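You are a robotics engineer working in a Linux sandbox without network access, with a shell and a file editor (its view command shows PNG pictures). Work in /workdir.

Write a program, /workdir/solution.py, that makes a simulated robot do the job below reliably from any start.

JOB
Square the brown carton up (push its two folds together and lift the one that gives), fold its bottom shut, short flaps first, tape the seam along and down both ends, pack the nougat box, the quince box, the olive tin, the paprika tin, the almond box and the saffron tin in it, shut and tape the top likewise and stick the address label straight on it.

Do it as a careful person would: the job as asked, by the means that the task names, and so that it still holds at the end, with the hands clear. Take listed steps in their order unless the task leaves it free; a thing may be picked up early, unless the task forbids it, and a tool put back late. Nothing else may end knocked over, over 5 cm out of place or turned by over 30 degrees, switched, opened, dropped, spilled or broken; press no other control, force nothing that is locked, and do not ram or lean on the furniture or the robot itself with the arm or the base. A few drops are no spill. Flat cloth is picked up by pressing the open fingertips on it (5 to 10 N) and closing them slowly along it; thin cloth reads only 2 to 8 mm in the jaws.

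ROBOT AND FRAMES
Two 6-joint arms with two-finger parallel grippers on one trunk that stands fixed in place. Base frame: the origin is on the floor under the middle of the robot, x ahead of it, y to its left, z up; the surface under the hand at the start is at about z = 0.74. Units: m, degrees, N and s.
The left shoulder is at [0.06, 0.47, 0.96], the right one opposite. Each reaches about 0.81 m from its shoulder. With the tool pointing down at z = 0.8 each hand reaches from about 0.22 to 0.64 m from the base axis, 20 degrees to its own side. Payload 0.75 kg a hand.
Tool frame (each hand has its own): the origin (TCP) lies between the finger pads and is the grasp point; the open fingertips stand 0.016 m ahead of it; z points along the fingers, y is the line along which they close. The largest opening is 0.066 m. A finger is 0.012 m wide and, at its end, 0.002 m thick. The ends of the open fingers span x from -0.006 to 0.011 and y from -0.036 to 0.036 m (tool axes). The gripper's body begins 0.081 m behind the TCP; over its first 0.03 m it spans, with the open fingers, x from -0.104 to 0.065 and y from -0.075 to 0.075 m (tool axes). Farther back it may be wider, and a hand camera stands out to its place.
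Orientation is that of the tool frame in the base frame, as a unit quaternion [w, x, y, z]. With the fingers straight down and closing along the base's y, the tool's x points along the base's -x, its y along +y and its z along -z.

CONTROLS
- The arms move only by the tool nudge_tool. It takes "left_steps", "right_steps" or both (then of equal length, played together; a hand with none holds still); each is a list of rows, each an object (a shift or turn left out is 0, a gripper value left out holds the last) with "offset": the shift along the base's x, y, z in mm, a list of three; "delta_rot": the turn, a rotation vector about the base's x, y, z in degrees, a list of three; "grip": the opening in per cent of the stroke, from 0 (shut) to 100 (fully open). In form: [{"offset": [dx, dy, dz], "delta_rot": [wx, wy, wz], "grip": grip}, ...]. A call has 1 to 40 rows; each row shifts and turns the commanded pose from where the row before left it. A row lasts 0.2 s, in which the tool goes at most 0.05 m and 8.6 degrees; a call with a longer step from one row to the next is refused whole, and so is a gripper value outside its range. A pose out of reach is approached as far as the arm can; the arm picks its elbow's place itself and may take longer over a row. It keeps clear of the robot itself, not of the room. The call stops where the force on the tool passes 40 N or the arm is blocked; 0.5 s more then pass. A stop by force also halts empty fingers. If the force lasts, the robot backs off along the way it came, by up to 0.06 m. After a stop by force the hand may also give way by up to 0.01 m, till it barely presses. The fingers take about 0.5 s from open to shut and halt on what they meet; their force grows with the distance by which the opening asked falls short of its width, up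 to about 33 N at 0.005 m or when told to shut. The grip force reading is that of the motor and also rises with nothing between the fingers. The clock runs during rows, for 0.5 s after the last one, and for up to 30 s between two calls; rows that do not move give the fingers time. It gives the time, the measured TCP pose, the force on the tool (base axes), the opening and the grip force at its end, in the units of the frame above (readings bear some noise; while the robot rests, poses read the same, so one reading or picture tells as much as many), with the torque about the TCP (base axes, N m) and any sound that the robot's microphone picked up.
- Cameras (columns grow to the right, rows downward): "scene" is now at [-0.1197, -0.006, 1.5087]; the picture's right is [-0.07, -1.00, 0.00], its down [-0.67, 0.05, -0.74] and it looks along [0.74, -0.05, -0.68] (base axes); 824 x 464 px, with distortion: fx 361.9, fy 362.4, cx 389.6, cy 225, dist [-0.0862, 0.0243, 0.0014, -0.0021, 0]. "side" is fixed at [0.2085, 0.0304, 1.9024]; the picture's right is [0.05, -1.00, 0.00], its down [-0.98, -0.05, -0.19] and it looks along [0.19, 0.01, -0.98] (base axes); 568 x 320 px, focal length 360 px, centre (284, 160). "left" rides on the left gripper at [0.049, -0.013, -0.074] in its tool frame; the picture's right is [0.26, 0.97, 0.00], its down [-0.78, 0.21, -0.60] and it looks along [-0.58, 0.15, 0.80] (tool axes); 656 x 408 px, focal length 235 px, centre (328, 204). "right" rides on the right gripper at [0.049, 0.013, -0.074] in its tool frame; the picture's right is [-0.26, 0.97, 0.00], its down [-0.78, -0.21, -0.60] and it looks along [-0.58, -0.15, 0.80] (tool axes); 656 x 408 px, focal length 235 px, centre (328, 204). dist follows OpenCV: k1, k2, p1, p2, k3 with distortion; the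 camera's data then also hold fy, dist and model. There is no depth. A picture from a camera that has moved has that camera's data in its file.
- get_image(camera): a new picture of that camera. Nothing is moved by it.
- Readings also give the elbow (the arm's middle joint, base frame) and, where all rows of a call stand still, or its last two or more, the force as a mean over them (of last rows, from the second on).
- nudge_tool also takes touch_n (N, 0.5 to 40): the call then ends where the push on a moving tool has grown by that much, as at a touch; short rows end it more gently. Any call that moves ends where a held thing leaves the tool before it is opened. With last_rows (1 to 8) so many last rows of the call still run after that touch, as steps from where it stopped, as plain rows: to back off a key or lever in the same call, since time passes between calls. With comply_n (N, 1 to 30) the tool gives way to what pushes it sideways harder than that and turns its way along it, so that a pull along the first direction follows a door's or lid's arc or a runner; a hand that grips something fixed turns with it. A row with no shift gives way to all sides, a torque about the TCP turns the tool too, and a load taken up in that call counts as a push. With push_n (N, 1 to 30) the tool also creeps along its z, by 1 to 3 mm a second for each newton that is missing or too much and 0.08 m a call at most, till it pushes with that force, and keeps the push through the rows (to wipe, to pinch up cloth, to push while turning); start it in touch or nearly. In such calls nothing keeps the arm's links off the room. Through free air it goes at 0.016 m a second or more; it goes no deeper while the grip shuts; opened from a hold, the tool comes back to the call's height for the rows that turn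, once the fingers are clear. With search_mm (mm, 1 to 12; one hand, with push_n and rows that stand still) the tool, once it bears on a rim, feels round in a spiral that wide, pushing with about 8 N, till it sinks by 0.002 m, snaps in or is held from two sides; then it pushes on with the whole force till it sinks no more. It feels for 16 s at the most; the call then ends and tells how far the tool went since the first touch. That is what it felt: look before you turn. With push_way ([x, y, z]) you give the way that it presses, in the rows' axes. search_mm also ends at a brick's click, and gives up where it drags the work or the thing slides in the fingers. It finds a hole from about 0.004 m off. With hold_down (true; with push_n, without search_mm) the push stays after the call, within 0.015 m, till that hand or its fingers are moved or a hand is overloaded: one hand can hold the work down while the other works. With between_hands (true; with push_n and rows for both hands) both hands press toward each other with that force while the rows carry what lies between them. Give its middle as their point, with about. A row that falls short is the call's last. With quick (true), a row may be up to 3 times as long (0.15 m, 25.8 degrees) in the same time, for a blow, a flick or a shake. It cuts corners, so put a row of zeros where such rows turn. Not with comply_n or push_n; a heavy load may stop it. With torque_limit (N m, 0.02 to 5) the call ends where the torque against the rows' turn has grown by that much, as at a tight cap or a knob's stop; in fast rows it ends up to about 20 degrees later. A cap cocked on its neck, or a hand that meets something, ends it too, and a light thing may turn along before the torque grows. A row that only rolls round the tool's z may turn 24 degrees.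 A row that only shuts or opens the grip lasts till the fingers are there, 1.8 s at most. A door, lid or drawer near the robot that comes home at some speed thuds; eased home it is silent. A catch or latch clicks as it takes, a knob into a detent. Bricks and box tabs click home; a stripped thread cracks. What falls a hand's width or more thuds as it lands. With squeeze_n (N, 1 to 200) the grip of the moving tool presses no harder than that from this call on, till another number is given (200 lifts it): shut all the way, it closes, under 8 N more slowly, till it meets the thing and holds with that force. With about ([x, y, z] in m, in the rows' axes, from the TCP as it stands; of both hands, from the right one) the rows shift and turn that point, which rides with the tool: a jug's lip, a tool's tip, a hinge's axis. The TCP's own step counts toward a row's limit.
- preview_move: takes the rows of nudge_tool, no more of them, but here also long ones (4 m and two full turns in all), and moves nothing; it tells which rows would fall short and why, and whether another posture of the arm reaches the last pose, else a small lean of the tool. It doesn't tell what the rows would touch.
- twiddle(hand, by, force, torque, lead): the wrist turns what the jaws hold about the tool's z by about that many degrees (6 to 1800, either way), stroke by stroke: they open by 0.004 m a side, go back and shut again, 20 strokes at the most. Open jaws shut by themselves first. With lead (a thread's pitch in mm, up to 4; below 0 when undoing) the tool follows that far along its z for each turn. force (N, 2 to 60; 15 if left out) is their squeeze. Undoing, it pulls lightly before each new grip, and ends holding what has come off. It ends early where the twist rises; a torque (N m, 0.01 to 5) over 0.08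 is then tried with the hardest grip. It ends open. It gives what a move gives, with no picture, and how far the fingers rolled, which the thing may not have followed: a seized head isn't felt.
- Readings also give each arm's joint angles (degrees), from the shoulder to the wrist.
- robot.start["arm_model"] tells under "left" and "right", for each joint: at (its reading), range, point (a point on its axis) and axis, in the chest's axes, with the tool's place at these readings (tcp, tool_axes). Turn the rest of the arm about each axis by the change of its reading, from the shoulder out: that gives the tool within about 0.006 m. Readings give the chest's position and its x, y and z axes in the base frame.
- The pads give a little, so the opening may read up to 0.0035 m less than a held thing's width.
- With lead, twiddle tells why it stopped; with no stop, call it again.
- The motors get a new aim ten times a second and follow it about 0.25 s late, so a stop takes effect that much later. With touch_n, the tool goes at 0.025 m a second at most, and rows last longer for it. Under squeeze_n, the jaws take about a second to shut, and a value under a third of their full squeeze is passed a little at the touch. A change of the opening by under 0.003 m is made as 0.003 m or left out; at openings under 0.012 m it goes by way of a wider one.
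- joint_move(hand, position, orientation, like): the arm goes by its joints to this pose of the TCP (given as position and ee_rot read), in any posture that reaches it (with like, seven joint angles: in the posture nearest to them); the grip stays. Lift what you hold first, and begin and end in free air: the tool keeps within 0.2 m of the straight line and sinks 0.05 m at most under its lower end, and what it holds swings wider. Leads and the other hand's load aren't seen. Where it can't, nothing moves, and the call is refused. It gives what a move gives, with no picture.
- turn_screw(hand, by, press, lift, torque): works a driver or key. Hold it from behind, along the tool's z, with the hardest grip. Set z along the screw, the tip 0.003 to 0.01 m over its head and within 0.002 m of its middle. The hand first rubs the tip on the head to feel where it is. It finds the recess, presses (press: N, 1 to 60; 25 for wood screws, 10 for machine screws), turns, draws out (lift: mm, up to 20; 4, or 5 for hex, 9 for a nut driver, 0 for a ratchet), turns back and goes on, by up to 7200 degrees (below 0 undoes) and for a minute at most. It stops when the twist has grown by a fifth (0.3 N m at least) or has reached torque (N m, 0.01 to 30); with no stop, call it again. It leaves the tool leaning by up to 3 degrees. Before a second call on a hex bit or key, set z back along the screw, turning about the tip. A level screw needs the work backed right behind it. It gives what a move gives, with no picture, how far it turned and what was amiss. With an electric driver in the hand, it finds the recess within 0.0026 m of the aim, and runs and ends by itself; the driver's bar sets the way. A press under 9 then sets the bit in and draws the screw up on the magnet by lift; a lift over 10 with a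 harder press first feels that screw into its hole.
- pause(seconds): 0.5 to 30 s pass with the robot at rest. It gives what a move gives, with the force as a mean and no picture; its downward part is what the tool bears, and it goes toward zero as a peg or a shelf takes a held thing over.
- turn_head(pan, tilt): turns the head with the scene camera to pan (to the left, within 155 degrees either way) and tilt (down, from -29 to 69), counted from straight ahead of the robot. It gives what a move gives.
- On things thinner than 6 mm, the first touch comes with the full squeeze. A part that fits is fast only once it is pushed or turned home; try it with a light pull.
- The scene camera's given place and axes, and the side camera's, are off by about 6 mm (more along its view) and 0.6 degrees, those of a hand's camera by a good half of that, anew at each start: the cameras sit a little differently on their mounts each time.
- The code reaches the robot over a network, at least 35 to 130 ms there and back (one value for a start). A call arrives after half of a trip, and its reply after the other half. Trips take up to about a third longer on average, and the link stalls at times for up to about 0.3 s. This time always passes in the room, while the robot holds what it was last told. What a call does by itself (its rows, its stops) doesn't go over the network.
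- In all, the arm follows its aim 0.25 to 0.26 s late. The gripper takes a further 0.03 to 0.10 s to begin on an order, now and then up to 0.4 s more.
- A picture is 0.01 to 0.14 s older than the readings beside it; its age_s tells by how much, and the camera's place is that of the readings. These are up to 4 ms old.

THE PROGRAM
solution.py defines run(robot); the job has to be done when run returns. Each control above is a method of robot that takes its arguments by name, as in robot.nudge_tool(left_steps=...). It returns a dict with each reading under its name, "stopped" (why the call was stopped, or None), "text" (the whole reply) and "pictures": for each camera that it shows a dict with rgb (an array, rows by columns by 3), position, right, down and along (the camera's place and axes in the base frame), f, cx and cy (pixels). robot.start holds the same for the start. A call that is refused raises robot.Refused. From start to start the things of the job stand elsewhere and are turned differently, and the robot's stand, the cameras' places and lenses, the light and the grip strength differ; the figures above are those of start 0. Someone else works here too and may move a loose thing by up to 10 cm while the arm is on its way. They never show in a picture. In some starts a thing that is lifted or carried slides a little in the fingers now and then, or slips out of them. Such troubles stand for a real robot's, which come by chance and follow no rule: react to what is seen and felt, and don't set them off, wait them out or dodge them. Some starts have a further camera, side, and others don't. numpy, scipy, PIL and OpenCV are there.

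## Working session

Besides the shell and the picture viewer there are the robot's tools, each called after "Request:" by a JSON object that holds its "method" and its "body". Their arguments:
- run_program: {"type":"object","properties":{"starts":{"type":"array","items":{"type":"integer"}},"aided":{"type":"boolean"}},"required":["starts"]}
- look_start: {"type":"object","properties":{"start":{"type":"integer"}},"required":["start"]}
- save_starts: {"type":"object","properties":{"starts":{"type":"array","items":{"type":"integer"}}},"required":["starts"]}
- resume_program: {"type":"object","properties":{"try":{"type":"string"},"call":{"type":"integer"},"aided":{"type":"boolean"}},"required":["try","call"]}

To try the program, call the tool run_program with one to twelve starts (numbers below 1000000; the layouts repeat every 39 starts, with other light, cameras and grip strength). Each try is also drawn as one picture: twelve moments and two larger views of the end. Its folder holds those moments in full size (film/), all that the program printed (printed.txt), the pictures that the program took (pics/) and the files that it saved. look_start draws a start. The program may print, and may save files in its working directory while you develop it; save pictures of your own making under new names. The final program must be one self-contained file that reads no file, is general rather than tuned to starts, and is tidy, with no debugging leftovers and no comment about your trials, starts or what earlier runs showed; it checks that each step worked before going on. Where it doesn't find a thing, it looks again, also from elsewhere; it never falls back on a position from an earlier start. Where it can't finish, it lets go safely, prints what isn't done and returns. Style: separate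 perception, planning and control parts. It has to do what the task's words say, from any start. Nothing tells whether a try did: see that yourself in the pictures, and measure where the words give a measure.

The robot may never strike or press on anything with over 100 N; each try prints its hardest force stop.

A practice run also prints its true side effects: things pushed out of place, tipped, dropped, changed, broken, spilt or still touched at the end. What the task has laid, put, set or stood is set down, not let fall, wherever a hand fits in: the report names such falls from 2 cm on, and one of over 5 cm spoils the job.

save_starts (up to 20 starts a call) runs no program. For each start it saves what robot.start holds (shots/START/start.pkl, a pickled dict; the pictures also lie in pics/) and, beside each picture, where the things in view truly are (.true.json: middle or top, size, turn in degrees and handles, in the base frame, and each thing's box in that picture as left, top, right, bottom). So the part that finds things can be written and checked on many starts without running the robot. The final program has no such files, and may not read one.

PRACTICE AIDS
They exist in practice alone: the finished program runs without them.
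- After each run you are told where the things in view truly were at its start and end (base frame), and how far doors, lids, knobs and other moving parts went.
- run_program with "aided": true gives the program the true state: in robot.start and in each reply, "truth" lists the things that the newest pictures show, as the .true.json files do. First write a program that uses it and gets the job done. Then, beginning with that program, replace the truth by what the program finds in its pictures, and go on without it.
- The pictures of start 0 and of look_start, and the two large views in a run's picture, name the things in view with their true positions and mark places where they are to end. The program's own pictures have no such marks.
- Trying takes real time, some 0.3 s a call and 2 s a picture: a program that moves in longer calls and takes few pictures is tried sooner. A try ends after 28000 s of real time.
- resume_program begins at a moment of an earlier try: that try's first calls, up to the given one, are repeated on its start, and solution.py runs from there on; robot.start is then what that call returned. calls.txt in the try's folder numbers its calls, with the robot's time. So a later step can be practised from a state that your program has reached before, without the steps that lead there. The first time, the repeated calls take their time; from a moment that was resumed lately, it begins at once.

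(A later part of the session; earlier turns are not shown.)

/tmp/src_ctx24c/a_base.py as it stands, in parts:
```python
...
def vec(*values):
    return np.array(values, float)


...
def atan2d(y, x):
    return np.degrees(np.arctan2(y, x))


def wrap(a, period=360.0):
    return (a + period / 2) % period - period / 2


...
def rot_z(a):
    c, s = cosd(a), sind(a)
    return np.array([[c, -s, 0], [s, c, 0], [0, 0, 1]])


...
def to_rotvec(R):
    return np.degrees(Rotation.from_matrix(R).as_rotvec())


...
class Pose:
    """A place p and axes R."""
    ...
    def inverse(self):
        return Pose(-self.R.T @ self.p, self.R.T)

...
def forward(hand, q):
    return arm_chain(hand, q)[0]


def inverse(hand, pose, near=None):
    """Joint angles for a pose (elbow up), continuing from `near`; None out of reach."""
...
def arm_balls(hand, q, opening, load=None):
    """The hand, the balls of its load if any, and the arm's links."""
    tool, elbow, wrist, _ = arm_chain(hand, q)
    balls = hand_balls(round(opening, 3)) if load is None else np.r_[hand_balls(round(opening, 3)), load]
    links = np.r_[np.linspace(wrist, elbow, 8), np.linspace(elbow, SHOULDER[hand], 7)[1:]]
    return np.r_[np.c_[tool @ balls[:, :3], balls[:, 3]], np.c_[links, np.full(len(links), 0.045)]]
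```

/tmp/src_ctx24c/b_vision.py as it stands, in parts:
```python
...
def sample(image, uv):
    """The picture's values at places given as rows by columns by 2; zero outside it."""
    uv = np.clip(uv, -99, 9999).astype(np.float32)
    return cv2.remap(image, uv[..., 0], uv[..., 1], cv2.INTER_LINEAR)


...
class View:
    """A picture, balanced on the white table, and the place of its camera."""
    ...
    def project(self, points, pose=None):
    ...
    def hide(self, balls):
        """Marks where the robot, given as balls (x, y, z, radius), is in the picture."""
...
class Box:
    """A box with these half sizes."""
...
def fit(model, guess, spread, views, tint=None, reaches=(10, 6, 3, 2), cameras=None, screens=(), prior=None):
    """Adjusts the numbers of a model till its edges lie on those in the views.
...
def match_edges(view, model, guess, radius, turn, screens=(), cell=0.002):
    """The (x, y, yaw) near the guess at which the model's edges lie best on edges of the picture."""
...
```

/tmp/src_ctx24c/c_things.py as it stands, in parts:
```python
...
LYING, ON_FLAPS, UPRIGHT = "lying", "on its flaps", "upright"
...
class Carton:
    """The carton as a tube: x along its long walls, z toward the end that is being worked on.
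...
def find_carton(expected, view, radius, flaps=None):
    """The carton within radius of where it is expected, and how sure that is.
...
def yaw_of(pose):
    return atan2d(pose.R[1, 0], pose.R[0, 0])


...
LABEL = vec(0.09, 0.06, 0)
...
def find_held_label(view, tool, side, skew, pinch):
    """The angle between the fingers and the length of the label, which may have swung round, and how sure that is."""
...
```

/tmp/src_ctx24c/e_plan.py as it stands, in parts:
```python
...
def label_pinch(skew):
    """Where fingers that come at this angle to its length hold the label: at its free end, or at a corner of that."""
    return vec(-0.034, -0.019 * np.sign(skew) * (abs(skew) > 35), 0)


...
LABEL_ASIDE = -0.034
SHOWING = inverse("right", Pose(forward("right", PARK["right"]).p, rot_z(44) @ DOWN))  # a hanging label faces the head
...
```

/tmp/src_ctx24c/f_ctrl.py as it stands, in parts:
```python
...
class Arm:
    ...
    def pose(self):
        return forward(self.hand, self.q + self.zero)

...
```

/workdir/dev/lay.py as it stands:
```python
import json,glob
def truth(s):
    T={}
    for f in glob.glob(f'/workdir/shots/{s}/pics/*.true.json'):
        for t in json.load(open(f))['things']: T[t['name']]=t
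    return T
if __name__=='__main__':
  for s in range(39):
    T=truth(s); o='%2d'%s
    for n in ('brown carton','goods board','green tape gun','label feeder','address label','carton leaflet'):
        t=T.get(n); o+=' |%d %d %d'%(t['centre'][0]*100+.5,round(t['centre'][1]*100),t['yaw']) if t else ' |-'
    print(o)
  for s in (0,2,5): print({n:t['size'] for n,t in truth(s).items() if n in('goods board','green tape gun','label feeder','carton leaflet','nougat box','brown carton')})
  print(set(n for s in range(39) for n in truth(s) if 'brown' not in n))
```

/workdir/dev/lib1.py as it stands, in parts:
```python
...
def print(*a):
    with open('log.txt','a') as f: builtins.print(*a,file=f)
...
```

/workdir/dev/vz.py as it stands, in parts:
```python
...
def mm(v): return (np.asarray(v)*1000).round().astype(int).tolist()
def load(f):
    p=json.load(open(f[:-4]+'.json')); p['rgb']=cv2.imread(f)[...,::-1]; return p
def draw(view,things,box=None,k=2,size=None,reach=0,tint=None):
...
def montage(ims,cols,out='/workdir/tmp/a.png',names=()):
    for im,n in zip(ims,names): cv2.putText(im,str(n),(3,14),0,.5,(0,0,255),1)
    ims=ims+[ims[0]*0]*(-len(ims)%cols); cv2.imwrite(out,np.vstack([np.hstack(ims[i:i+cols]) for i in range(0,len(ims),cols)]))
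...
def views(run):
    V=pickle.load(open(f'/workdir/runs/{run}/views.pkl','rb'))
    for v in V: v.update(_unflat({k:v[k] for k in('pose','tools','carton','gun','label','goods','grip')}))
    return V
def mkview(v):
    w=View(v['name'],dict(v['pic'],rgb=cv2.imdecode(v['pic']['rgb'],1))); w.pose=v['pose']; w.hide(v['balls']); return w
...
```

```bash
cd /workdir && grep -n "def " src/g_job.py | sed -n 1,200p | awk '{printf "%s %s; ", $1,$3}' ; echo; sed -n '/    def look(/,/    def [a-z_]*(self/p;/    def line_up/,/^    def [a-k m-z]/p;/    def see_carton/,/^$/p;/    def follow/,/^$/p;/    def work/,/^$/p;/    def go_to/,/^$/p' src/g_job.py; cat dev/harness.py
```

```text
20: __init__(self,; 28: balls(self,; 32: gap_at(self,; 36: gap(postures):; 41: go_to(self,; 51: park(self,; 55: approach(self,; 64: line_up(self,; 81: follow(self,; 87: carrying(self,; 95: work(self,; 99: back_off(self,; 103: withdraw(self,; 108: grasp(self,; 114: release(self,; 118: let_go(self):; 132: hold(self,; 135: look(self,; 140: look_over_table(self):; 144: look_closely(self,; 153: idle_hand(self):; 156: seek(self,; 166: note_carton(self,; 169: note_gun(self,; 172: note_feeder(self,; 175: note_goods(self,; 178: see_carton(self,; 190: see_which(self,; 201: see_lying_carton(self):; 204: see_gun(self):; 213: see_gun_closely(self):; 222: goods_but(self,; 225: see_goods(self,; 234: see_feeder_closely(self):; 239: see_feeder(self):; 247: see_gun_in_hand(self,; 257: check_grip(self):; 266:def ; 270:def ; 277: survey(self):; 300: make_room(self):; 306: look_around(self,; 315: find_the_rest(self,; 330: drag_toward(self,; 332: next_place():; 341: lay_ready(self):; 350: square_up(self):; 365: pop_open(self,; 387: take_folds(self):; 388: plan():; 394: overbend(self,; 404: stand_up(self):; 420: shift(self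,; 428: clasp(self,; 436: bring_to(self,; 452: true_up(self,; 471: fold_short_flaps(self,; 495: fold_long_flaps(self,; 507: keep_abreast(self,; 516: raise_long_flaps(self):; 526: shut_long_flaps(self):; 544: ease_jam(self):; 554: span_long_flaps(self):; 573: take_gun(self):; 585: put_gun_down(self):; 601: put_gun_back(self):; 610: move_gun(self):; 615: roll(self,; 621: steer(self,; 630: press_on(self,; 643: ready_gun(self):; 656: lay_tape(self):; 675: tape(self):; 697: turn_round(self):; 708: lift_gun_off(self):; 714: bare_part(self):; 731: look_at_end(self,; 740: pin(self):; 748: turn_over(self):; 764: splay(self):; 777: take_goods(self,; 800: stow(self,; 816: find_dropped(self,; 837: lay_flat(self,; 846: pack(self,; 859: pack_all(self):; 868: shut_top(self):; 872: take_label(self):; 895: stick_label(self):; 915: return_gun(self):; 922: steps(self):; 932: carry_out(self,; 942: take_stock(self):; 954:def ; 
    def go_to(self, hand, q, opening=None, **options):
        """Takes an arm round everything to this posture."""
        arm = self.arms[hand]
        gap_at = self.gap_at(hand, opening=max(arm.opening, opening or 0))
        for _ in range(3):
            way = route(hand, arm.wanted + arm.zero, q, gap_at)
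            if self.carrying(self.body.travel({hand: way}, grip=None if opening is None else {hand: opening}, **options)):
                return
        raise Failure(f"the {hand} arm is held up on its way")

    def line_up(self, plan, see, openings, flips=None, but=()):
        """Takes the hands to where their strokes begin, and looks whether the thing is still in its place.

        plan() gives the strokes that each hand may choose from; see() tells how far the thing has moved.
        """
        for attempt in range(4):
            ways = plan()
            chosen = {h: self.approach(h, strokes, openings[h], (flips or {}).get(h, (False,)), (*ways, *but))
                      for h, strokes in ways.items()}
            if see() < MOVED:
                trimmed = {h: most_like(chosen[h], strokes) for h, strokes in plan().items()}
                if all(self.arms[h].reaches(stroke) for h, stroke in trimmed.items()):
                    return trimmed
                if attempt:
                    return chosen
        raise Failure("the thing does not stay in its place")

    def follow(self, strokes, first=0, last=None, **options):
    def follow(self, strokes, first=0, last=None, **options):
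        """Goes through some stops of each hand's stroke; False if the hands were held up."""
        stops = {h: stroke[first:last] for h, stroke in strokes.items()}
        return self.carrying(self.body.move({h: [pose for pose, _ in s] for h, s in stops.items()},
                                            {h: [push for _, push in s] for h, s in stops.items()}, **options))

    def work(self, strokes, first=0, last=None, step=0.008, **options):
        """Likewise, in touch with something."""
        return self.follow(strokes, first, last, step=step, free=False, **options)

    def look(self, name="scene", hiding=HANDS):
        picture = self.robot.get_image(camera=name)["pictures"][name]
        read = {h: arm.q for h, arm in self.arms.items()}
        return self.eyes.view(name, picture, read, np.concatenate([self.balls(h) for h in hiding]))

    def look_over_table(self):
    def see_carton(self, flaps=None, radius=0.02):
        """Looks at the carton; returns how far it is from where it was expected."""
        expected, view = self.carton, self.look()
        carton, backing = find_carton(expected, view, radius, flaps)
        if backing < PLAIN:
            carton, backing = max((carton, backing), *(find_carton(expected, view, other, flaps) for other in (0.004, 0.13)),
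                                  key=lambda item: item[1])
        if backing < SURE / 2:
            carton = self.seek("carton", lambda v: find_carton(expected, v, 0.13, flaps), self.look(), self.idle_hand(), expected.middle)
        self.note_carton(carton)
        return carton.gap(expected)



# ---------------------------------------------------------------- development harness
import builtins, pickle, time, glob, copy, traceback, sys, os
np.set_printoptions(precision=1, suppress=True, linewidth=200)
def log(*a):
    with open('log.txt','a') as f: builtins.print(*a,file=f)
def mm(v): return (np.asarray(v)*1000).round().astype(int).tolist()
def _panels(th,fl):
    e=vec(cosd(th),0,sind(th)); n=vec(-sind(th),0,cosd(th)); A=vec(-.105,0,.0035); B=vec(.105,0,.0035)
    W={'front':((A+B)/2-Z*.002,Z,.049),'back':((A+B)/2+e*.14+Z*.002,-Z,.049),'left':(A+e*.07+n*.002,-n,.045),'right':(B+e*.07-n*.002,n,.045)}; o={}
    for k,(c,inw,h) in W.items():
        o['brown carton' if k=='front' else f'brown carton {k} wall']=c
        for s,nm in ((-1,'bottom'),(1,'top')):
            nm=f'brown carton {k} {nm} flap'; a=fl.get(nm,0); o[nm]=c+s*Y*h+.035*(s*Y*cosd(a)+inw*sind(a))
    return o
_TH=[0]
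def true_carton(T,like,off=0*Z):
    fl={n:t['now'] for n,t in T.items() if 'flap' in n}
    ths=[t['now'] if 'back' not in n else 180-t['now'] for n,t in T.items() if n.endswith('wall')]; th=_TH[0]=ths[0] if ths else _TH[0] or (180-like.corner if like.stance==UPRIGHT else like.corner); P=_panels(th,fl)
    ns=[n for n in P if n in T]
    if len(ns)<3 and like.stance==UPRIGHT and 'brown carton' in T and 'brown carton inside' in T and abs(T['brown carton']['centre'][2]-.79)<.004:
        f=vec(*T['brown carton']['centre']); d=unit((T['brown carton inside']['top']-f)*(1,1,0)); y=T['brown carton']['yaw']; w=cross(Z,heading(y)); y+=180*(w@d<0)
        c=Carton(*(f+cross(Z,heading(y))*.072+off)[:2],y,180-th if ths else like.corner,UPRIGHT,[fl.get(f'brown carton {k} top flap',np.nan) for k in ('right','back','left','front')]).facing(like.yaw)
        c.seen=~np.isnan(c.flaps); c.flaps=np.where(c.seen,c.flaps,like.flaps); c.odd=False; return c
    if len(ns)<3: return None
    A=np.array([P[n] for n in ns]); B=np.array([T[n]['centre'] for n in ns]); R=Rotation.align_vectors(B-B.mean(0),A-A.mean(0))[0].as_matrix(); K=Pose(B.mean(0)-R@A.mean(0),R)
    m=K@(vec(0,0,.0035)+.07*vec(cosd(th),0,sind(th)))+off; yaw=atan2d(R[1,0],R[0,0])
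    if abs(R[2,1])<.7: c=Carton(*m[:2],like.yaw+wrap(yaw-like.yaw),th,LYING,like.flaps*0); c.odd=abs(R[2,2])<.99; return c
    up=R[2,1]>0; end='top' if up else 'bottom'; order=('right','front','left','back') if up else ('right','back','left','front')
    c=Carton(*m[:2],yaw,180-th if up else th,UPRIGHT if up else ON_FLAPS,[fl.get(f'brown carton {k} {end} flap',np.nan) for k in order]).facing(like.yaw)
    c.seen=~np.isnan(c.flaps); c.flaps=np.where(c.seen,c.flaps,like.flaps); c.odd=abs(R[2,1])<.995 or abs(m[2]-c.middle[2])>.004; return c
def true_gun(t,off=0*Z):
    from scipy.optimize import least_squares
    c=np.array(t['centre'])+off; d=np.array(t['handles'][0])+off-c; way=unit(d*(1,1,0)); p=atan2d(d[2],norm(d[:2]))+10.7
    nose,up=-way*cosd(p)-Z*sind(p),Z*cosd(p)-way*sind(p); R0=np.column_stack([nose,up,cross(nose,up)]) if t['tilt']>45 else rot_z(t['yaw'])
    def f(w):
        R=from_rotvec(w)@R0; return np.r_[(R@vec(-.093,-.0175,0)-d)/.0006,(np.degrees(np.arccos(np.clip(R[2,2],-1,1)))-t['tilt'])/.3,wrap(atan2d(R[1,0],R[0,0])-t['yaw'])/.3]
    R=from_rotvec(least_squares(f,np.zeros(3)+.01).x)@R0; return Pose(c-R@GUN_CENTRE,R)
def gs(g,c): d=g.p-c.top; return 'al %d sd %d up %d p %.0f roll %.0f yaw %.0f'%(*mm([-d@c.u,d@c.w,d[2]]),atan2d(-g.R[2,0],g.R[2,1]),np.degrees(np.arcsin(g.R[2,2])),np.degrees(np.arcsin(-g.R[:,2]@c.u)))
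def grip_error(g,tool): e=(tool@GUN_GRIP.inverse()).inverse()@g; return 'shift %s turn %s'%(mm(e@GUN_GRIP.p-GUN_GRIP.p),to_rotvec(e.R).round())
def cs(c): return '%s %s y%.0f c%.1f %s'%(c.stance[:2],mm(c.middle[:2]),c.yaw,c.corner,c.flaps.round().astype(int).tolist() if c.stance!=LYING else '')+(' ODD' if getattr(c,'odd',0) else '')
def _flat(o):
    if isinstance(o,(Pose,Box,Carton,Arm,Room,Eyes)): return ('@',type(o).__name__,_flat(o.__dict__))
    if isinstance(o,dict): return {k:_flat(v) for k,v in o.items()}
    if isinstance(o,list): return [_flat(v) for v in o]
    return copy.deepcopy(o)
def _unflat(o):
    if isinstance(o,tuple) and o and isinstance(o[0],str) and o[0]=='@': x=object.__new__(globals()[o[1]]); x.__dict__.update(_unflat(o[2])); return x
    if isinstance(o,dict): return {k:_unflat(v) for k,v in o.items()}
    if isinstance(o,list): return [_unflat(v) for v in o]
    return o
class Spy:
    def __init__(s,robot): s.r=robot; s.start=robot.start; s.Refused=robot.Refused; s.T={}; s.n=0; s.t=robot.start.get('time_s',0)
    def __getattr__(s,name):
        def call(**k):
            r=getattr(s.r,name)(**k); s.n+=1; s.t=r.get('time_s',s.t); s.last=r
            if name=='get_image': s.T={t['name']:t for t in r.get('truth') or []}
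            odd=[k[:60] for k in r if 'reach' in k]
            if r.get('stopped') or odd or r.get('sound'): log('  !%d t%d'%(s.n,s.t),sys._getframe(1).f_code.co_name,(r.get('stopped') or '')[:75],*odd,r.get('sound') or '',r.get('left_ft_force'),r.get('right_ft_force'))
            return r
        return call
class DevJob(Job):
    def __init__(s,robot):
        if 'left_position' not in robot.start: robot.start=robot.pause(seconds=.5)
        spy=Spy(robot); s.V=[]; s.snaps={}; s.off=0*Z; s.done=0
        if RESUME:
            C=[(_unflat(pickle.load(open(f'/workdir/runs/{r}/snaps.pkl','rb'))[n]),n) for r,n in (RESUME if isinstance(RESUME,list) else [RESUME])]; s.robot=spy; s.body=Body(spy)
            snap,spy.n=min(C,key=lambda c:abs(c[0].get('t',0)-spy.t)*.1*('t' in c[0])+sum(norm(c[0]['arms'][h].q-s.body.arms[h].q) for h in HANDS)); s.taken=dict.fromkeys(HANDS); s.piles=dict(EMPTY); s.__dict__.update(snap); s.room.gun_home=snap.get('gun_home') or s.room.gun_home; s.gun_found=snap.get('gun_found') or s.room.gun_home
            s.body.arms=s.arms; s.body.left,s.body.right=s.arms['left'],s.arms['right']; s.body.take(robot.start)
        else: Job.__init__(s,spy)
    def snap(s,name):
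        s.t=s.robot.t
        s.snaps[s.robot.n]=_flat({k:v for k,v in s.__dict__.items() if k not in('robot','body','V','W','snaps','overview','taken')}); log('== %s call %d t%d'%(name,s.robot.n,s.robot.t))
    def look(s,name='scene',hiding=HANDS):
        v=Job.look(s,name,hiding); s.seen=s.robot.T; s.W=getattr(s,'W',[])[-3:]+[v]
        s.V.append(dict(name=name,n=s.robot.n,by=[sys._getframe(i).f_code.co_name for i in range(1,5)],pic=dict(v.picture,rgb=cv2.imencode('.png',v.picture['rgb'])[1]),T=s.robot.T,off=s.off,
            **_flat(dict(pose=v.pose,balls=np.concatenate([s.balls(h) for h in hiding]),tools={h:a.pose for h,a in s.arms.items()},carton=s.carton,gun=s.gun,label=s.label,goods=s.goods,grip=getattr(s,'grip',None)))))
        return v
    def say(s,*hs): log('  t%d'%s.robot.t,sys._getframe(2).f_code.co_name,*[f"{h[0]}:{mm(s.arms[h].pose.p)} sh{mm(s.arms[h].shortfall)} F{s.arms[h].force.round().astype(int).tolist()} w{s.arms[h].opening*1000:.1f}" for h in hs])
    def work(s,strokes,*a,**k):
        ok=Job.work(s,strokes,*a,**k)
        if getattr(s,'P',None) is not None: s.P.append(' '.join('%d/%d'%tuple(mm([(t-s.carton.middle)@s.carton.u,t[2]-TABLE])) for t in (s.arms[h].pose@vec(BACK_EDGE,0,TIP) for h in HANDS))+';')
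        if getattr(s,'K',None) is not None: s.K.append('%.1f/%d'%(s.body.right.overload,1000*s.body.right.shortfall@s.carton.w))
        if VERBOSE>3: s.look(); c=true_carton(s.seen,s.carton,s.off); log('  now',s.robot.n,c and cs(c))
        if VERBOSE>2: s.say(*strokes)
        return ok
    def hold(s,t):
        Job.hold(s,t)
        if VERBOSE>1: s.say(*HANDS); s.look(); c=true_carton(s.seen,s.carton,s.off); log('  held',c and cs(c))
    def pop_open(s,h):
        s.P=[]; r=Job.pop_open(s,h)
        if r: c=true_carton(s.seen,s.carton,s.off); log("  POP FAILED",h,r,cs(s.carton),'->',c and cs(c),*s.P)
        s.P=None; return r
    def overbend(s,t):
        if getattr(s,'P',None): c=true_carton(s.seen,s.carton,s.off); log("  POP",c and round(c.corner),*s.P[:-1])
        s.P=None; Job.overbend(s,t)
    def find_the_rest(s,view):
        t=[t for t in (true_carton(v['T'],s.carton) for v in s.V[-8:]) if t]; t=t and t[-1]
        if t: s.off=(s.carton.middle-t.middle)*(1,1,0); log('flat',cs(s.carton),'true',cs(t),'zero',s.eyes.zero('left'),s.eyes.zero('right'))
        Job.find_the_rest(s,view)
    def judge(s,old,what):
        t=true_carton(s.seen,s.carton.with_flaps(dict(enumerate(old.flaps))),s.off) if s.seen else None; c=s.carton
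        if t is None: log('  %s %d ?'%(what,s.robot.n),cs(c)); return None
        bad=norm(t.middle-c.middle)>.005 or abs(t.yaw-c.yaw)>3 or abs(t.corner-c.corner)>3.5 or np.abs(t.flaps-c.flaps).max()>12
        if bad or VERBOSE or t.odd or norm(t.middle-old.middle)>.012: log('  %s %d'%(what,s.robot.n),cs(t),*(['!!VISION',cs(c)] if bad else ['d',mm((c.middle-t.middle)[:2]),'%.1f %.1f'%(c.yaw-t.yaw,c.corner-t.corner)]))
        if bad and TRUTH: s.note_carton(t); return norm(t.middle-old.middle)
    def see_carton(s,*a,**k):
        old=s.carton; t0=time.process_time()
        try: r=Job.see_carton(s,*a,**k)
        except Failure:
            if not (TRUTH and s.seen): raise
            log('  !!LOST'); r=0
        s.V[-1]['args']=(a,k); r2=s.judge(old,sys._getframe(1).f_code.co_name)
        return r if r2 is None else r2
    def see_gun_in_hand(s,*a):
        try: Job.see_gun_in_hand(s,*a)
        finally:
            t=s.seen.get('green tape gun'); arm=s.arms['right']; g=arm.pose@s.grip.inverse(); t=t and true_gun(t,s.off)
            if VERBOSE>1 or t and norm(t.p-g.p)>.008 or sys.exc_info()[0]: log('   gun %d'%s.robot.n,gs(g,s.carton),'| true',t and gs(t,s.carton),t and grip_error(t,arm.pose),'w%.1f'%(arm.opening*1000),sys.exc_info()[1] or '')
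    def roll(s,leg,lead=0,**k):
        Job.roll(s,leg,lead,**k)
        if leg=='onto the far end': s.L.append('%.0f:%.1f'%(lead*1000,(s.t6-s.arms['right'].twist)/(cross((s.arms['right'].pose@s.grip.inverse()).p-s.arms['right'].pose.p,-s.carton.u)@s.arms['right'].pose.R[:,2])))
        if leg=="up the far end": log('   far',*s.L,'w%.1f'%(s.arms['right'].opening*1000))
        if VERBOSE>1 and lead: log('   ',leg,'lead %.1f t6 %.2f'%(lead*1000,s.arms['right'].twist),gs(s.arms['right'].pose@s.grip.inverse(),s.carton))
        if VERBOSE>2 and lead:
            s.look(); t=s.seen.get('green tape gun'); c=true_carton(s.seen,s.carton,s.off); log('      true',t and gs(true_gun(t,s.off),c or s.carton),c and cs(c))
    def press_on(s,*a):
        if VERBOSE>1: log('    free t6 %.2f'%s.arms['right'].twist)
        s.L=[]; s.t6=s.arms['right'].twist
        return Job.press_on(s,*a)
    def keep_abreast(s,strokes):
        s.K=[]; r=Job.keep_abreast(s,strokes); log('   abreast',s.robot.n,list(strokes)[-1][0]*(len(strokes)==1),*s.K,'z',*[mm(s.arms[h].shortfall[2]) for h in HANDS]); s.K=None; return r
    def span_long_flaps(s):
        r=Job.span_long_flaps(s); m=s.arms['left'].pose.p-spanning(s.carton)[-1][0].p; t=true_carton(s.seen,s.carton,s.off)
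        log('   span',r,mm([m@s.carton.w,m[2]]),t and 'c%.1f %d %d'%(t.corner,*t.flaps[[1,3]])); return r
    def lift_gun_off(s): log('   lift off',s.robot.n,sys.exc_info()[1]); Job.lift_gun_off(s)
    def bare_part(s):
        n=len(s.V); r=Job.bare_part(s); c=s.carton; o=[]; P=np.linspace(.032,.096,5)
        for w in s.W[-min(3,len(s.V)-n-1):]:
            o+=[w.name[0]]+mm([tape_on_lid(c,w,(-.016,0,.016)),tape_on_end(c,w,NEAR)] if w.name=='scene' else [tape_on_lid(c,w,-P)] if w.name=='right' else [tape_on_lid(c,w,P),tape_on_end(c,w,FAR)])
        w=s.W[-1]; log('  taped',r or True,s.robot.n,*o)
        return r
    def grasp(s,strokes,force,*a):
        Job.grasp(s,strokes,force,*a)
        if force==10: log('   felt',s.robot.n,'%.1f'%(s.arms['left'].opening*1000),mm(sys._getframe(1).f_locals['size']))
    def find_dropped(s,n):
        r=Job.find_dropped(s,n); t=s.seen.get(n); b=s.goods[n]
        log('  dropped',s.robot.n,n,r,mm(2*b.half),mm(b.pose.p),'true',t and (mm(t['centre']+s.off),t['tilt'])); return r
    def see_which(s,*a): r=Job.see_which(s,*a); s.judge(a[0],'which'); return r
    def see_lying_carton(s): old=s.carton; Job.see_lying_carton(s); s.judge(old,'lying')
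    def check(s,name,centre,yaw,period):
        t=getattr(s,'seen',{}).get(name)
        if not t: return None
        d=centre-t['centre']-s.off; a=wrap(yaw-t['yaw'],period); bad=norm(d[:2])>.007 or abs(a)>6
        if s.done and (bad and (norm(d[:2])>.007 or t['tilt']<45) or VERBOSE) or norm(d[:2])>.02: log('  %s %d'%(name,s.robot.n),'!!VISION' if bad else '',mm(d),round(a),'tilt',t['tilt'])
        return (np.array(t['centre'])+s.off,yaw-a) if bad and TRUTH else None
    def note_gun(s,g):
        if sys._getframe(1).f_code.co_name!='put_gun_down':
            t=s.check('green tape gun',g@GUN_CENTRE,yaw_of(g),360)
            if t: g=lying_gun((*t[0][:2],t[1]))
        Job.note_gun(s,g)
    def note_feeder(s,p):
        t=s.check('address label',p[0].pose.p,yaw_of(p[0].pose)-90,180); Job.note_feeder(s,feeder_parts((*t[0][:2],t[1]+90)) if t else p)
    def note_goods(s,n,b):
        t=sys._getframe(1).f_code.co_name!='take_stock' and s.check(n,b.pose.p,yaw_of(b.pose),180); Job.note_goods(s,n,Box(Pose(t[0],rot_z(t[1])),b.half) if t else b)
def run(robot):
    job=DevJob(robot); t0=time.process_time()
    try:
        steps=job.steps()
        while job.done<min(len(steps),UNTIL):
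            job.snap(steps[job.done][0]); job.carry_out(steps[job.done][1]); job.done+=1
        job.snap('end')
    except Exception: log(traceback.format_exc(limit=-4).replace('^','').replace('~','')); job.let_go()
    finally:
        log('cpu %d'%(time.process_time()-t0)); pickle.dump(job.V,open('views.pkl','wb')); pickle.dump(job.snaps,open('snaps.pkl','wb'))
```

```bash
cd /workdir && export PYTHONPATH=dev:tmp:$PYTHONPATH OMP_NUM_THREADS=1 && cat > tmp/l6.py <<'E'
from vz import *
S=forward('right',SHOWING)
for run in sorted(glob.glob('runs/1[23]*_*/views.pkl')):
    run=run[:-10]
    if int(run[5:8])<128: continue
    try: V=views(run[5:])
    except Exception as e: continue
    I=[i for i,v in enumerate(V) if v['by'][0]=='take_label']
    if not I: continue
    v=V[I[-1]]; t=V[I[-1]-1]['tools']['right']; side=np.sign(t.R[2,1]); w=mkview(v); skew=wrap(atan2d(t.R[1,2],t.R[0,2])-yaw_of(v['label'].pose))
    T=[x['T'] for x in V if x['by'][0]=='stick_label']
    if not T: continue
    T=T[-1]; tool=v['tools']['right']
    print(run[5:],side,round(skew),'%.1f/%.2f'%find_held_label(w,tool,side,skew,label_pinch(skew)), 'address label' in T and 'brown carton' in T and round(wrap(T['address label']['yaw']-T['brown carton']['yaw']+90,180),1), mm(tool.p-S.p), to_rotvec(tool.R@S.R.T).round(), 'address label' in v['T'] and {k:v['T']['address label'][k] for k in ('yaw','tilt')})
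E
python3 tmp/l6.py
```

```text
129_start463 1.0 15 11.2/0.67 -1.0 [0, 1, 1] [0. 0. 0.] {'yaw': 43.0, 'tilt': 90}
129_start465 1.0 14 13.6/0.74 2.0 [0, -1, 1] [-0.  0.  0.] {'yaw': 44.0, 'tilt': 90}
129_start466 -1.0 -14 -8.3/0.71 -1.0 [1, 1, 0] [-0.  0.  0.] {'yaw': -136.0, 'tilt': 89}
129_start467 1.0 14 12.8/0.65 2.0 [1, -1, 2] [-0. -0.  0.] {'yaw': 45.0, 'tilt': 90}
129_start470 1.0 61 57.8/0.75 -1.0 [1, 1, 1] [-0.  0. -0.] {'yaw': 44.0, 'tilt': 91}
129_start472 1.0 -14 -11.2/0.76 -2.0 [-1, 1, -1] [-0. -0. -0.] {'yaw': 44.0, 'tilt': 90}
129_start477 1.0 15 14.1/0.56 2.0 [1, 0, 2] [-0. -0.  0.] {'yaw': 45.0, 'tilt': 90}
134_start464 -1.0 0 0.6/0.69 0.0 [-1, 1, 1] [-0.  0. -0.] {'yaw': -136.0, 'tilt': 91}
139_start504 1.0 0 0.4/0.89 -1.0 [1, -1, -1] [-0.  0. -0.] {'yaw': 44.0, 'tilt': 90}
139_start505 1.0 -1 1.7/0.82 0.0 [-1, -1, 0] [ 0. -0. -0.] {'yaw': 43.0, 'tilt': 89}
139_start506 1.0 0 0.2/0.63 0.0 [0, -1, 1] [-0. -0.  0.] {'yaw': 45.0, 'tilt': 90}
139_start507 1.0 0 -0.9/0.58 -1.0 [0, -1, -1] [-0. -0.  0.] {'yaw': 44.0, 'tilt': 90}
```

```bash
cd /workdir && export PYTHONPATH=dev:tmp:$PYTHONPATH OMP_NUM_THREADS=1 && ls runs/140_start516 runs/140_start516/film | head -30; cat > tmp/l7.py <<'E'
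from vz import *
S=forward('right',SHOWING); balls=arm_balls('right',SHOWING,0.0)
ims=[];names=[]
for d in sorted(glob.glob('runs/%s_*'%sys.argv[1])):
    F=sorted(glob.glob(d+'/pics/*_scene.png'),key=lambda f:int(f.split('/')[-1].split('_')[0]))
    R=[]
    for f in F[-12:]:
        v=View('scene',load(f)); uv=v.project(np.array([[S@vec(0,0,z) for z in (-.06,-.07,-.08,-.09,-.1)]+[S@vec(0.045,0,-.08)]]))
        R.append((sample(v.value,uv).mean(),f))
    f=min(R)[1]; v=View('scene',load(f)); v.hide(balls)
    o=[(find_held_label(v,S,side,k,label_pinch(k)),side,k) for side in (1,-1) for k in (0,14,-14,60,75,-75)]
    print(d[-3:],f[-13:],' '.join('%d:%d>%.1f/%.2f'%(s,k,*r) for r,s,k in o if s==1 or abs(k)>20))
    u=v.project(S@vec(0,0,.04)); r=40
    ims.append(draw(v,[],box=(u[0]-r,u[1]-r,u[0]+r,u[1]+r),size=(380,380))); names.append(d[-3:])
montage(ims,4,names=names)
E
python3 tmp/l7.py 140
```

```text
runs/140_start516:
calls.txt
film
film.png
pics
printed.txt
solution.py

runs/140_start516/film:
00_0s.png
01_158s.png
02_343s.png
03_473s.png
04_626s.png
05_754s.png
06_917s.png
07_977s.png
08_999s.png
09_1008s.png
10_1082s.png
11_1139s.png
508 482_scene.png 1:0>-2.9/0.34 1:14>10.6/0.29 1:-14>-16.6/0.42 1:60>71.3/0.39 1:75>71.3/0.39 1:-75>-53.4/0.61 -1:60>53.4/0.61 -1:75>53.4/0.61 -1:-75>-71.3/0.39
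509 629_scene.png 1:0>0.9/0.34 1:14>14.5/0.20 1:-14>-28.1/0.42 1:60>59.1/0.37 1:75>70.7/0.37 1:-75>-51.0/0.48 -1:60>51.0/0.48 -1:75>51.0/0.48 -1:-75>-70.7/0.37
510 561_scene.png 1:0>0.6/0.25 1:14>16.4/0.50 1:-14>-6.3/0.38 1:60>54.6/0.79 1:75>54.6/0.79 1:-75>-44.2/0.36 -1:60>44.2/0.36 -1:75>44.2/0.36 -1:-75>-54.6/0.79
511 476_scene.png 1:0>-18.2/0.38 1:14>17.1/0.30 1:-14>-26.5/0.50 1:60>69.9/0.30 1:75>69.9/0.30 1:-75>-52.6/0.61 -1:60>52.6/0.61 -1:75>52.6/0.61 -1:-75>-69.9/0.30
512 573_scene.png 1:0>-1.1/0.29 1:14>13.6/0.40 1:-14>-44.6/0.35 1:60>68.6/0.17 1:75>73.9/0.23 1:-75>-51.0/0.50 -1:60>51.0/0.50 -1:75>51.0/0.50 -1:-75>-73.9/0.23
513 535_scene.png 1:0>0.3/0.32 1:14>35.3/0.53 1:-14>-13.6/0.47 1:60>43.3/0.53 1:75>44.0/0.50 1:-75>-85.6/0.35 -1:60>48.2/0.43 -1:75>85.6/0.35 -1:-75>-44.0/0.50
514 633_scene.png 1:0>5.1/0.17 1:14>13.4/0.21 1:-14>-29.6/0.31 1:60>62.9/0.24 1:75>73.5/0.14 1:-75>-50.6/0.55 -1:60>50.6/0.55 -1:75>50.6/0.55 -1:-75>-73.5/0.14
515 539_scene.png 1:0>-0.3/0.82 1:14>-0.9/0.79 1:-14>-1.1/0.76 1:60>51.4/0.31 1:75>81.6/0.39 1:-75>-72.1/0.36 -1:60>59.0/0.39 -1:75>72.1/0.36 -1:-75>-81.6/0.39
516 575_scene.png 1:0>3.8/0.38 1:14>36.3/0.48 1:-14>-1.3/0.45 1:60>41.1/0.44 1:75>47.0/0.53 1:-75>-75.1/0.45 -1:60>62.9/0.33 -1:75>75.1/0.45 -1:-75>-47.0/0.53
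517 712_scene.png 1:0>-0.6/0.45 1:14>33.4/0.45 1:-14>-10.1/0.33 1:60>40.2/0.43 1:75>76.1/0.29 1:-75>-48.0/0.35 -1:60>48.0/0.35 -1:75>48.0/0.35 -1:-75>-76.1/0.29
518 605_scene.png 1:0>-0.0/0.50 1:14>-0.4/0.53 1:-14>-0.8/0.53 1:60>46.3/0.42 1:75>46.3/0.42 1:-75>-65.8/0.45 -1:60>65.8/0.45 -1:75>65.8/0.45 -1:-75>-46.3/0.42
519 592_scene.png 1:0>-2.3/0.43 1:14>32.8/0.41 1:-14>-12.9/0.43 1:60>40.5/0.43 1:75>43.0/0.47 1:-75>-101.9/0.40 -1:60>44.3/0.33 -1:75>101.9/0.40 -1:-75>-43.0/0.47
```

View /workdir/tmp/a.png

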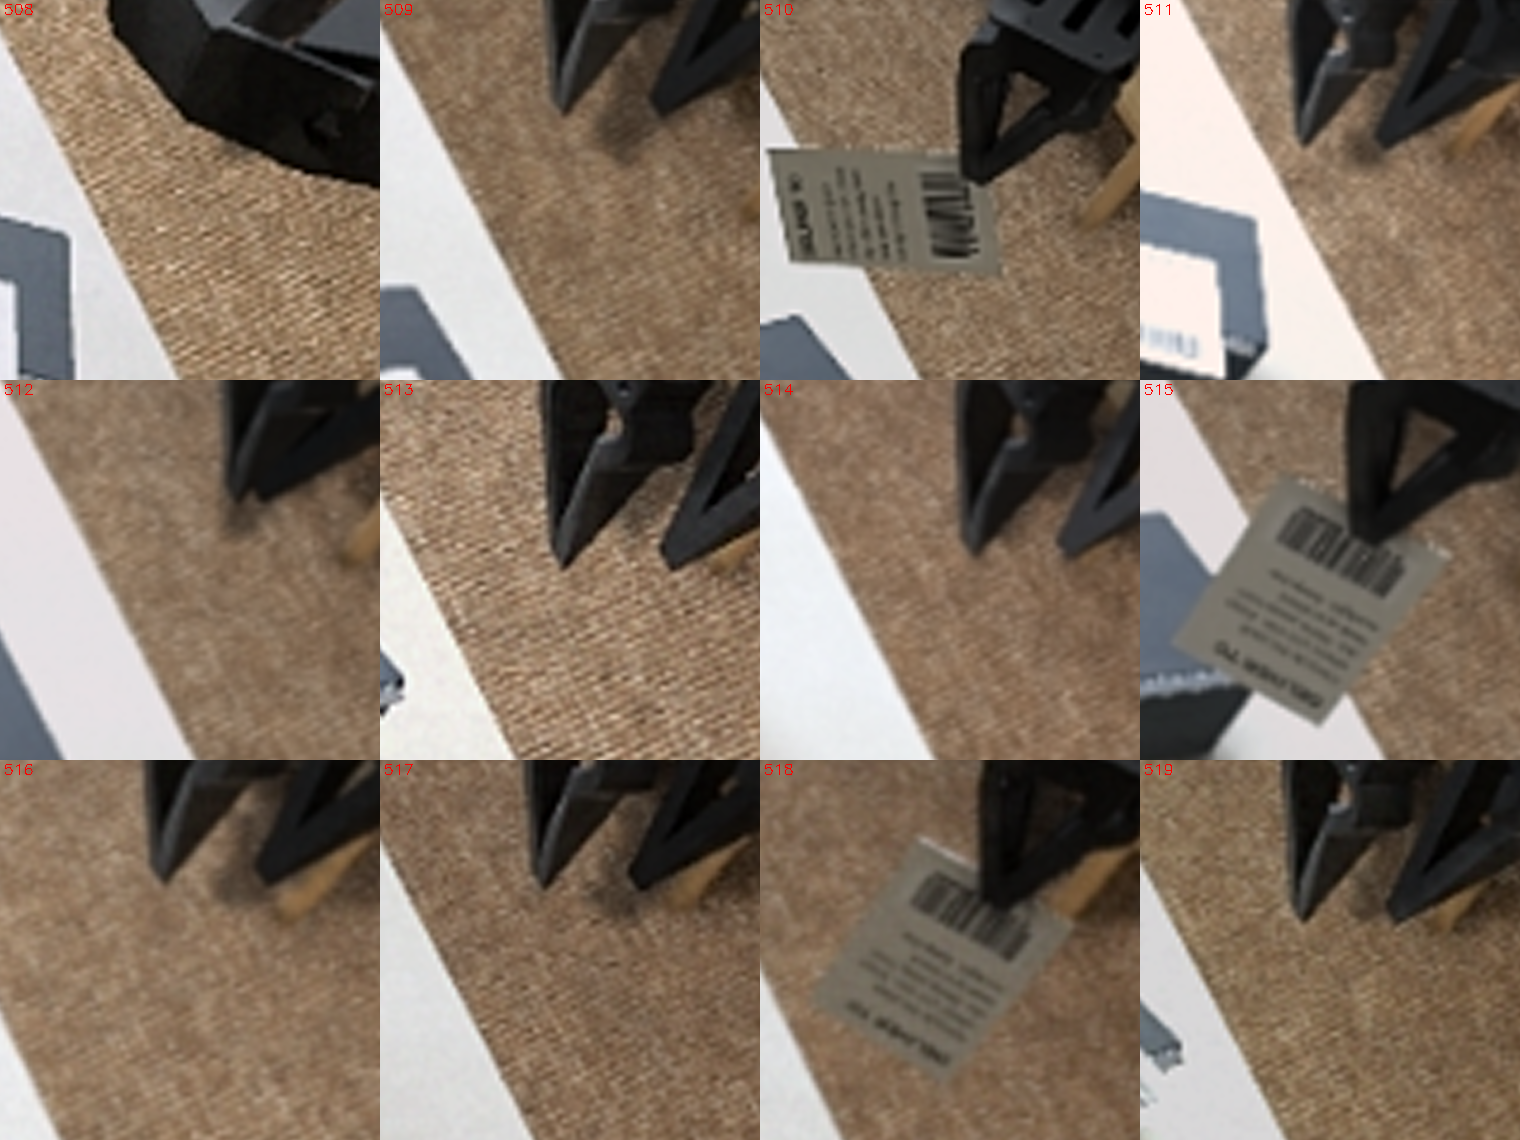

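```bash
cd /workdir && export PYTHONPATH=dev:tmp:$PYTHONPATH OMP_NUM_THREADS=1 && for d in runs/140_* runs/136_*; do echo -n "${d: -3} "; ls $d/pics | grep png | sort -n | tail -9 | sed 's/.png//; s/_\(.\)[a-z]*/\1/' | tr '\n' ' '; echo; done; sed -n 230,246p src/g_job.py; ls -d runs/13[0-3]_* | tr '\n' ' '
```

```text
508 520s 521s 523r 526l 529r 533r 546s 549s 569s 
509 632r 635l 638r 640r 649s 651s 667s 671s 686r 
510 540s 541s 543r 546l 549r 551r 561s 563s 580s 
511 475s 476s 478r 481l 484r 486r 495s 497s 517s 
512 528s 529s 531r 534l 537r 539r 552s 554s 573s 
513 535s 536s 538r 541l 544r 548r 561s 564s 584s 
514 632s 633s 635r 638l 641r 645r 657s 660s 677s 
515 515s 516s 518r 521l 524r 528r 539s 542s 559s 
516 574s 575s 577r 580l 583r 585r 594s 597s 617s 
517 712s 713s 715r 718l 721r 725r 737s 740s 760s 
518 580s 581s 583r 586l 589r 593r 605s 608s 628s 
519 592s 593s 595r 598l 601r 603r 615s 618s 638s 
492 534s 535s 537r 540l 543r 547r 559s 562s 581s 
493 502s 514s 515s 518s 530s 531s 534s 546s 547s 
494 558s 559s 561r 564l 567r 571r 583s 586s 606s 
495 559s 560s 562r 565l 568r 572r 581s 584s 602s 
496 663s 664s 666r 669l 672r 676r 686s 689s 709s 
497 644s 645s 647r 650l 653r 655r 664s 667s 684s 
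498 578s 579s 581r 584l 587r 591r 606s 609s 627s 
499 682s 683s 685r 688l 691r 693r 701s 704s 722s 
500 600s 601s 603r 606l 609r 611r 619s 622s 639s 
501 525s 526s 528r 531l 534r 538r 553s 556s 574s 
502 672s 673s 675r 678l 681r 683r 694s 697s 715s 
503 354s 356l 358l 362l 367s 376l 378l 384s 393l 
                                    2 * expected.half)
        self.note_goods(name, box)
        return norm(box.pose.p - expected.pose.p) + 0.0005 * abs(wrap(yaw_of(box.pose) - yaw_of(expected.pose), 180))

    def see_feeder_closely(self):
        middle = self.label.pose.p
        view = self.look_closely("right", middle, 0.2)
        self.note_feeder(self.seek("label feeder", lambda v: find_feeder([v], middle, 0.13), view, "right", middle))

    def see_feeder(self):
        parts, backing = feeder_close_up(self.label, self.look("right"))
        if backing < SURE:
            self.see_feeder_closely()
            return MOVED
        self.note_feeder(parts)
        return 0

runs/130_start464 runs/131_start464 runs/132_start464 runs/133_start464 
```

```bash
cd /workdir && export PYTHONPATH=dev:tmp:$PYTHONPATH OMP_NUM_THREADS=1 && cat > tmp/lab.py <<'E'
from vz import *
import re,os
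S=forward('right',SHOWING); balls=arm_balls('right',SHOWING,0.0)
def cases():
    for d in sorted(glob.glob('runs/13[56]_*')+glob.glob('runs/140_*')):
        F=sorted(glob.glob(d+'/pics/*.png'),key=lambda f:int(f.split('/')[-1].split('_')[0]))
        s=''.join(f.split('_')[-1][0] for f in F); m=list(re.finditer('rlrr+s',s))
        if not m or m[-1].end()<len(s)-6: continue
        i=m[-1].end()-1; v=View('scene',load(F[i])); v.hide(balls)
        yield d[-3:],v,F[i+1],F[i+2]
E
cat > tmp/l7.py <<'E'
from lab import *
ims=[];names=[]
for n,v,f1,f2 in cases():
    o=[(find_held_label(v,S,side,k,label_pinch(k)),side,k) for side in (1,) for k in (0,14,-14,60,-75)]
    w=View('scene',load(f2)); c=find_carton(Carton(.365,0,30,90,UPRIGHT,[90]*4),w,.13)[0]
    m=lambda x:[Box(Pose(vec(x[0],x[1],c.top[2]),rot_z(x[2])),LABEL/2)]
    x,_=match_edges(w,m,vec(*(c.top+c.w*LABEL_ASIDE)[:2],c.yaw),.02,12); x,b=fit(m,x,(.004,.004,4),[w],None,(3,2,2))
    print(n,' '.join('%d>%.1f/%.2f'%(k,*r) for r,s,k in o),' end %.1f %.2f'%(x[2]-c.yaw,b),mm(c.pose.inverse()@m(x)[0].pose.p)[:2] if hasattr(c,'pose') else mm([(m(x)[0].pose.p-c.top)@a for a in (c.u,c.w)]))
    if int(n)>=508:
        r,s,k=max(o,key=lambda t:t[0][1])
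        u=v.project(S@vec(0,0,.04)); r=40
        ims.append(draw(v,[],box=(u[0]-r,u[1]-r,u[0]+r,u[1]+r),size=(380,380))); names.append(n)
montage(ims,4,names=names)
E
python3 tmp/l7.py
```

```text
480 0>1.1/0.73 14>2.6/0.73 -14>1.8/0.70 60>59.3/0.31 -75>-49.4/0.44  end -0.0 1.00 [0, -39]
481 0>0.8/0.80 14>1.8/0.80 -14>0.6/0.83 60>56.4/0.24 -75>-68.1/0.34  end 0.3 1.00 [2, -36]
482 0>-0.5/0.89 14>-0.8/0.93 -14>-1.7/0.93 60>44.0/0.52 -75>-71.7/0.36  end -0.2 1.00 [3, -34]
484 0>1.7/0.75 14>1.4/0.82 -14>1.1/0.79 60>54.4/0.41 -75>-77.9/0.27  end -0.2 1.00 [1, -34]
485 0>1.0/0.63 14>2.8/0.59 -14>1.6/0.56 60>63.3/0.46 -75>-78.0/0.36  end -0.4 1.00 [2, -35]
486 0>0.3/0.70 14>-0.1/0.67 -14>-0.5/0.67 60>59.8/0.46 -75>-50.2/0.46  end -0.5 1.00 [2, -36]
487 0>0.9/0.67 14>1.4/0.63 -14>1.2/0.63 60>37.1/0.48 -75>-63.4/0.41  end 0.2 1.00 [3, -33]
488 0>-2.0/0.48 14>-0.3/0.52 -14>-10.5/0.52 60>48.1/0.48 -75>-74.5/0.33  end 0.2 1.00 [3, -33]
489 0>0.3/0.85 14>1.1/0.91 -14>0.8/0.91 60>58.2/0.31 -75>-50.3/0.39  end 0.3 1.00 [0, -34]
490 0>0.0/0.65 14>0.9/0.68 -14>1.3/0.55 60>35.9/0.47 -75>-71.6/0.48  end -0.4 1.00 [1, -36]
491 0>0.1/0.72 14>-0.5/0.69 -14>0.2/0.72 60>44.1/0.56 -75>-66.2/0.42  end -0.1 1.00 [2, -35]
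492 0>0.1/0.70 14>-0.1/0.67 -14>0.3/0.73 60>48.1/0.41 -75>-91.1/0.39  end -0.1 1.00 [2, -33]
494 0>-0.1/0.77 14>-0.7/0.80 -14>-0.9/0.80 60>82.9/0.34 -75>-77.0/0.50  end 0.0 1.00 [5, -35]
495 0>0.2/0.87 14>1.5/0.87 -14>1.5/0.87 60>56.7/0.39 -75>-56.1/0.50  end 0.1 1.00 [1, -32]
496 0>-0.1/0.83 14>-0.3/0.83 -14>0.6/0.77 60>52.3/0.28 -75>-66.3/0.37  end 0.4 1.00 [-2, -35]
497 0>0.1/0.54 14>32.3/0.36 -14>-7.7/0.37 60>51.9/0.41 -75>-78.5/0.37  end -0.3 1.00 [2, -33]
498 0>-0.0/0.85 14>-0.9/0.81 -14>0.2/0.85 60>54.4/0.41 -75>-69.2/0.46  end 0.5 1.00 [3, -34]
499 0>-2.4/0.72 14>-1.3/0.72 -14>-1.5/0.76 60>49.4/0.28 -75>-46.6/0.66  end -0.5 1.00 [4, -33]
500 0>9.2/0.46 14>8.9/0.52 -14>-12.4/0.57 60>65.4/0.34 -75>-56.6/0.43  end -0.6 1.00 [3, -36]
501 0>0.9/0.75 14>1.1/0.75 -14>1.0/0.75 60>48.2/0.30 -75>-77.4/0.35  end 0.0 1.00 [2, -38]
502 0>0.5/0.64 14>2.2/0.71 -14>-7.4/0.48 60>66.0/0.38 -75>-91.3/0.50  end 3.0 1.00 [-2, -32]
508 0>-0.1/0.90 14>-0.3/0.94 -14>0.2/0.90 60>68.9/0.38 -75>-53.2/0.65  end 0.3 1.00 [1, -33]
509 0>-0.7/0.27 14>45.7/0.57 -14>-15.8/0.30 60>63.0/0.48 -75>-56.2/0.45  end -0.8 1.00 [2, -35]
510 0>0.6/0.25 14>16.4/0.50 -14>-6.3/0.38 60>54.6/0.79 -75>-44.2/0.36  end 0.4 1.00 [0, -35]
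511 0>-9.7/0.74 14>-10.2/0.74 -14>-11.4/0.65 60>81.2/0.39 -75>-69.5/0.46  end -3.8 1.00 [-1, -35]
512 0>28.1/0.37 14>44.1/0.41 -14>-29.7/0.50 60>61.7/0.66 -75>-53.1/0.42  end 0.3 1.00 [-5, -33]
513 0>0.1/0.85 14>1.0/0.91 -14>0.8/0.88 60>63.9/0.40 -75>-72.5/0.43  end -0.3 0.94 [3, -40]
514 0>-0.5/0.57 14>0.5/0.63 -14>0.6/0.63 60>49.8/0.21 -75>-53.3/0.53  end -0.2 1.00 [2, -34]
515 0>-0.3/0.82 14>-0.9/0.79 -14>-1.1/0.76 60>51.4/0.31 -75>-72.1/0.36  end 1.1 1.00 [4, -35]
516 0>3.2/0.42 14>10.9/0.61 -14>1.2/0.50 60>44.5/0.56 -75>-75.4/0.29  end -7.0 0.89 [-2, -39]
517 0>-0.2/0.70 14>11.4/0.50 -14>0.3/0.60 60>70.4/0.52 -75>-73.7/0.70  end 0.2 1.00 [2, -36]
518 0>-0.0/0.50 14>-0.4/0.53 -14>-0.8/0.53 60>46.3/0.42 -75>-65.8/0.45  end -0.1 1.00 [0, -34]
519 0>-0.5/0.69 14>-0.9/0.68 -14>0.2/0.61 60>44.0/0.45 -75>-75.8/0.30  end 0.2 1.00 [4, -31]
```

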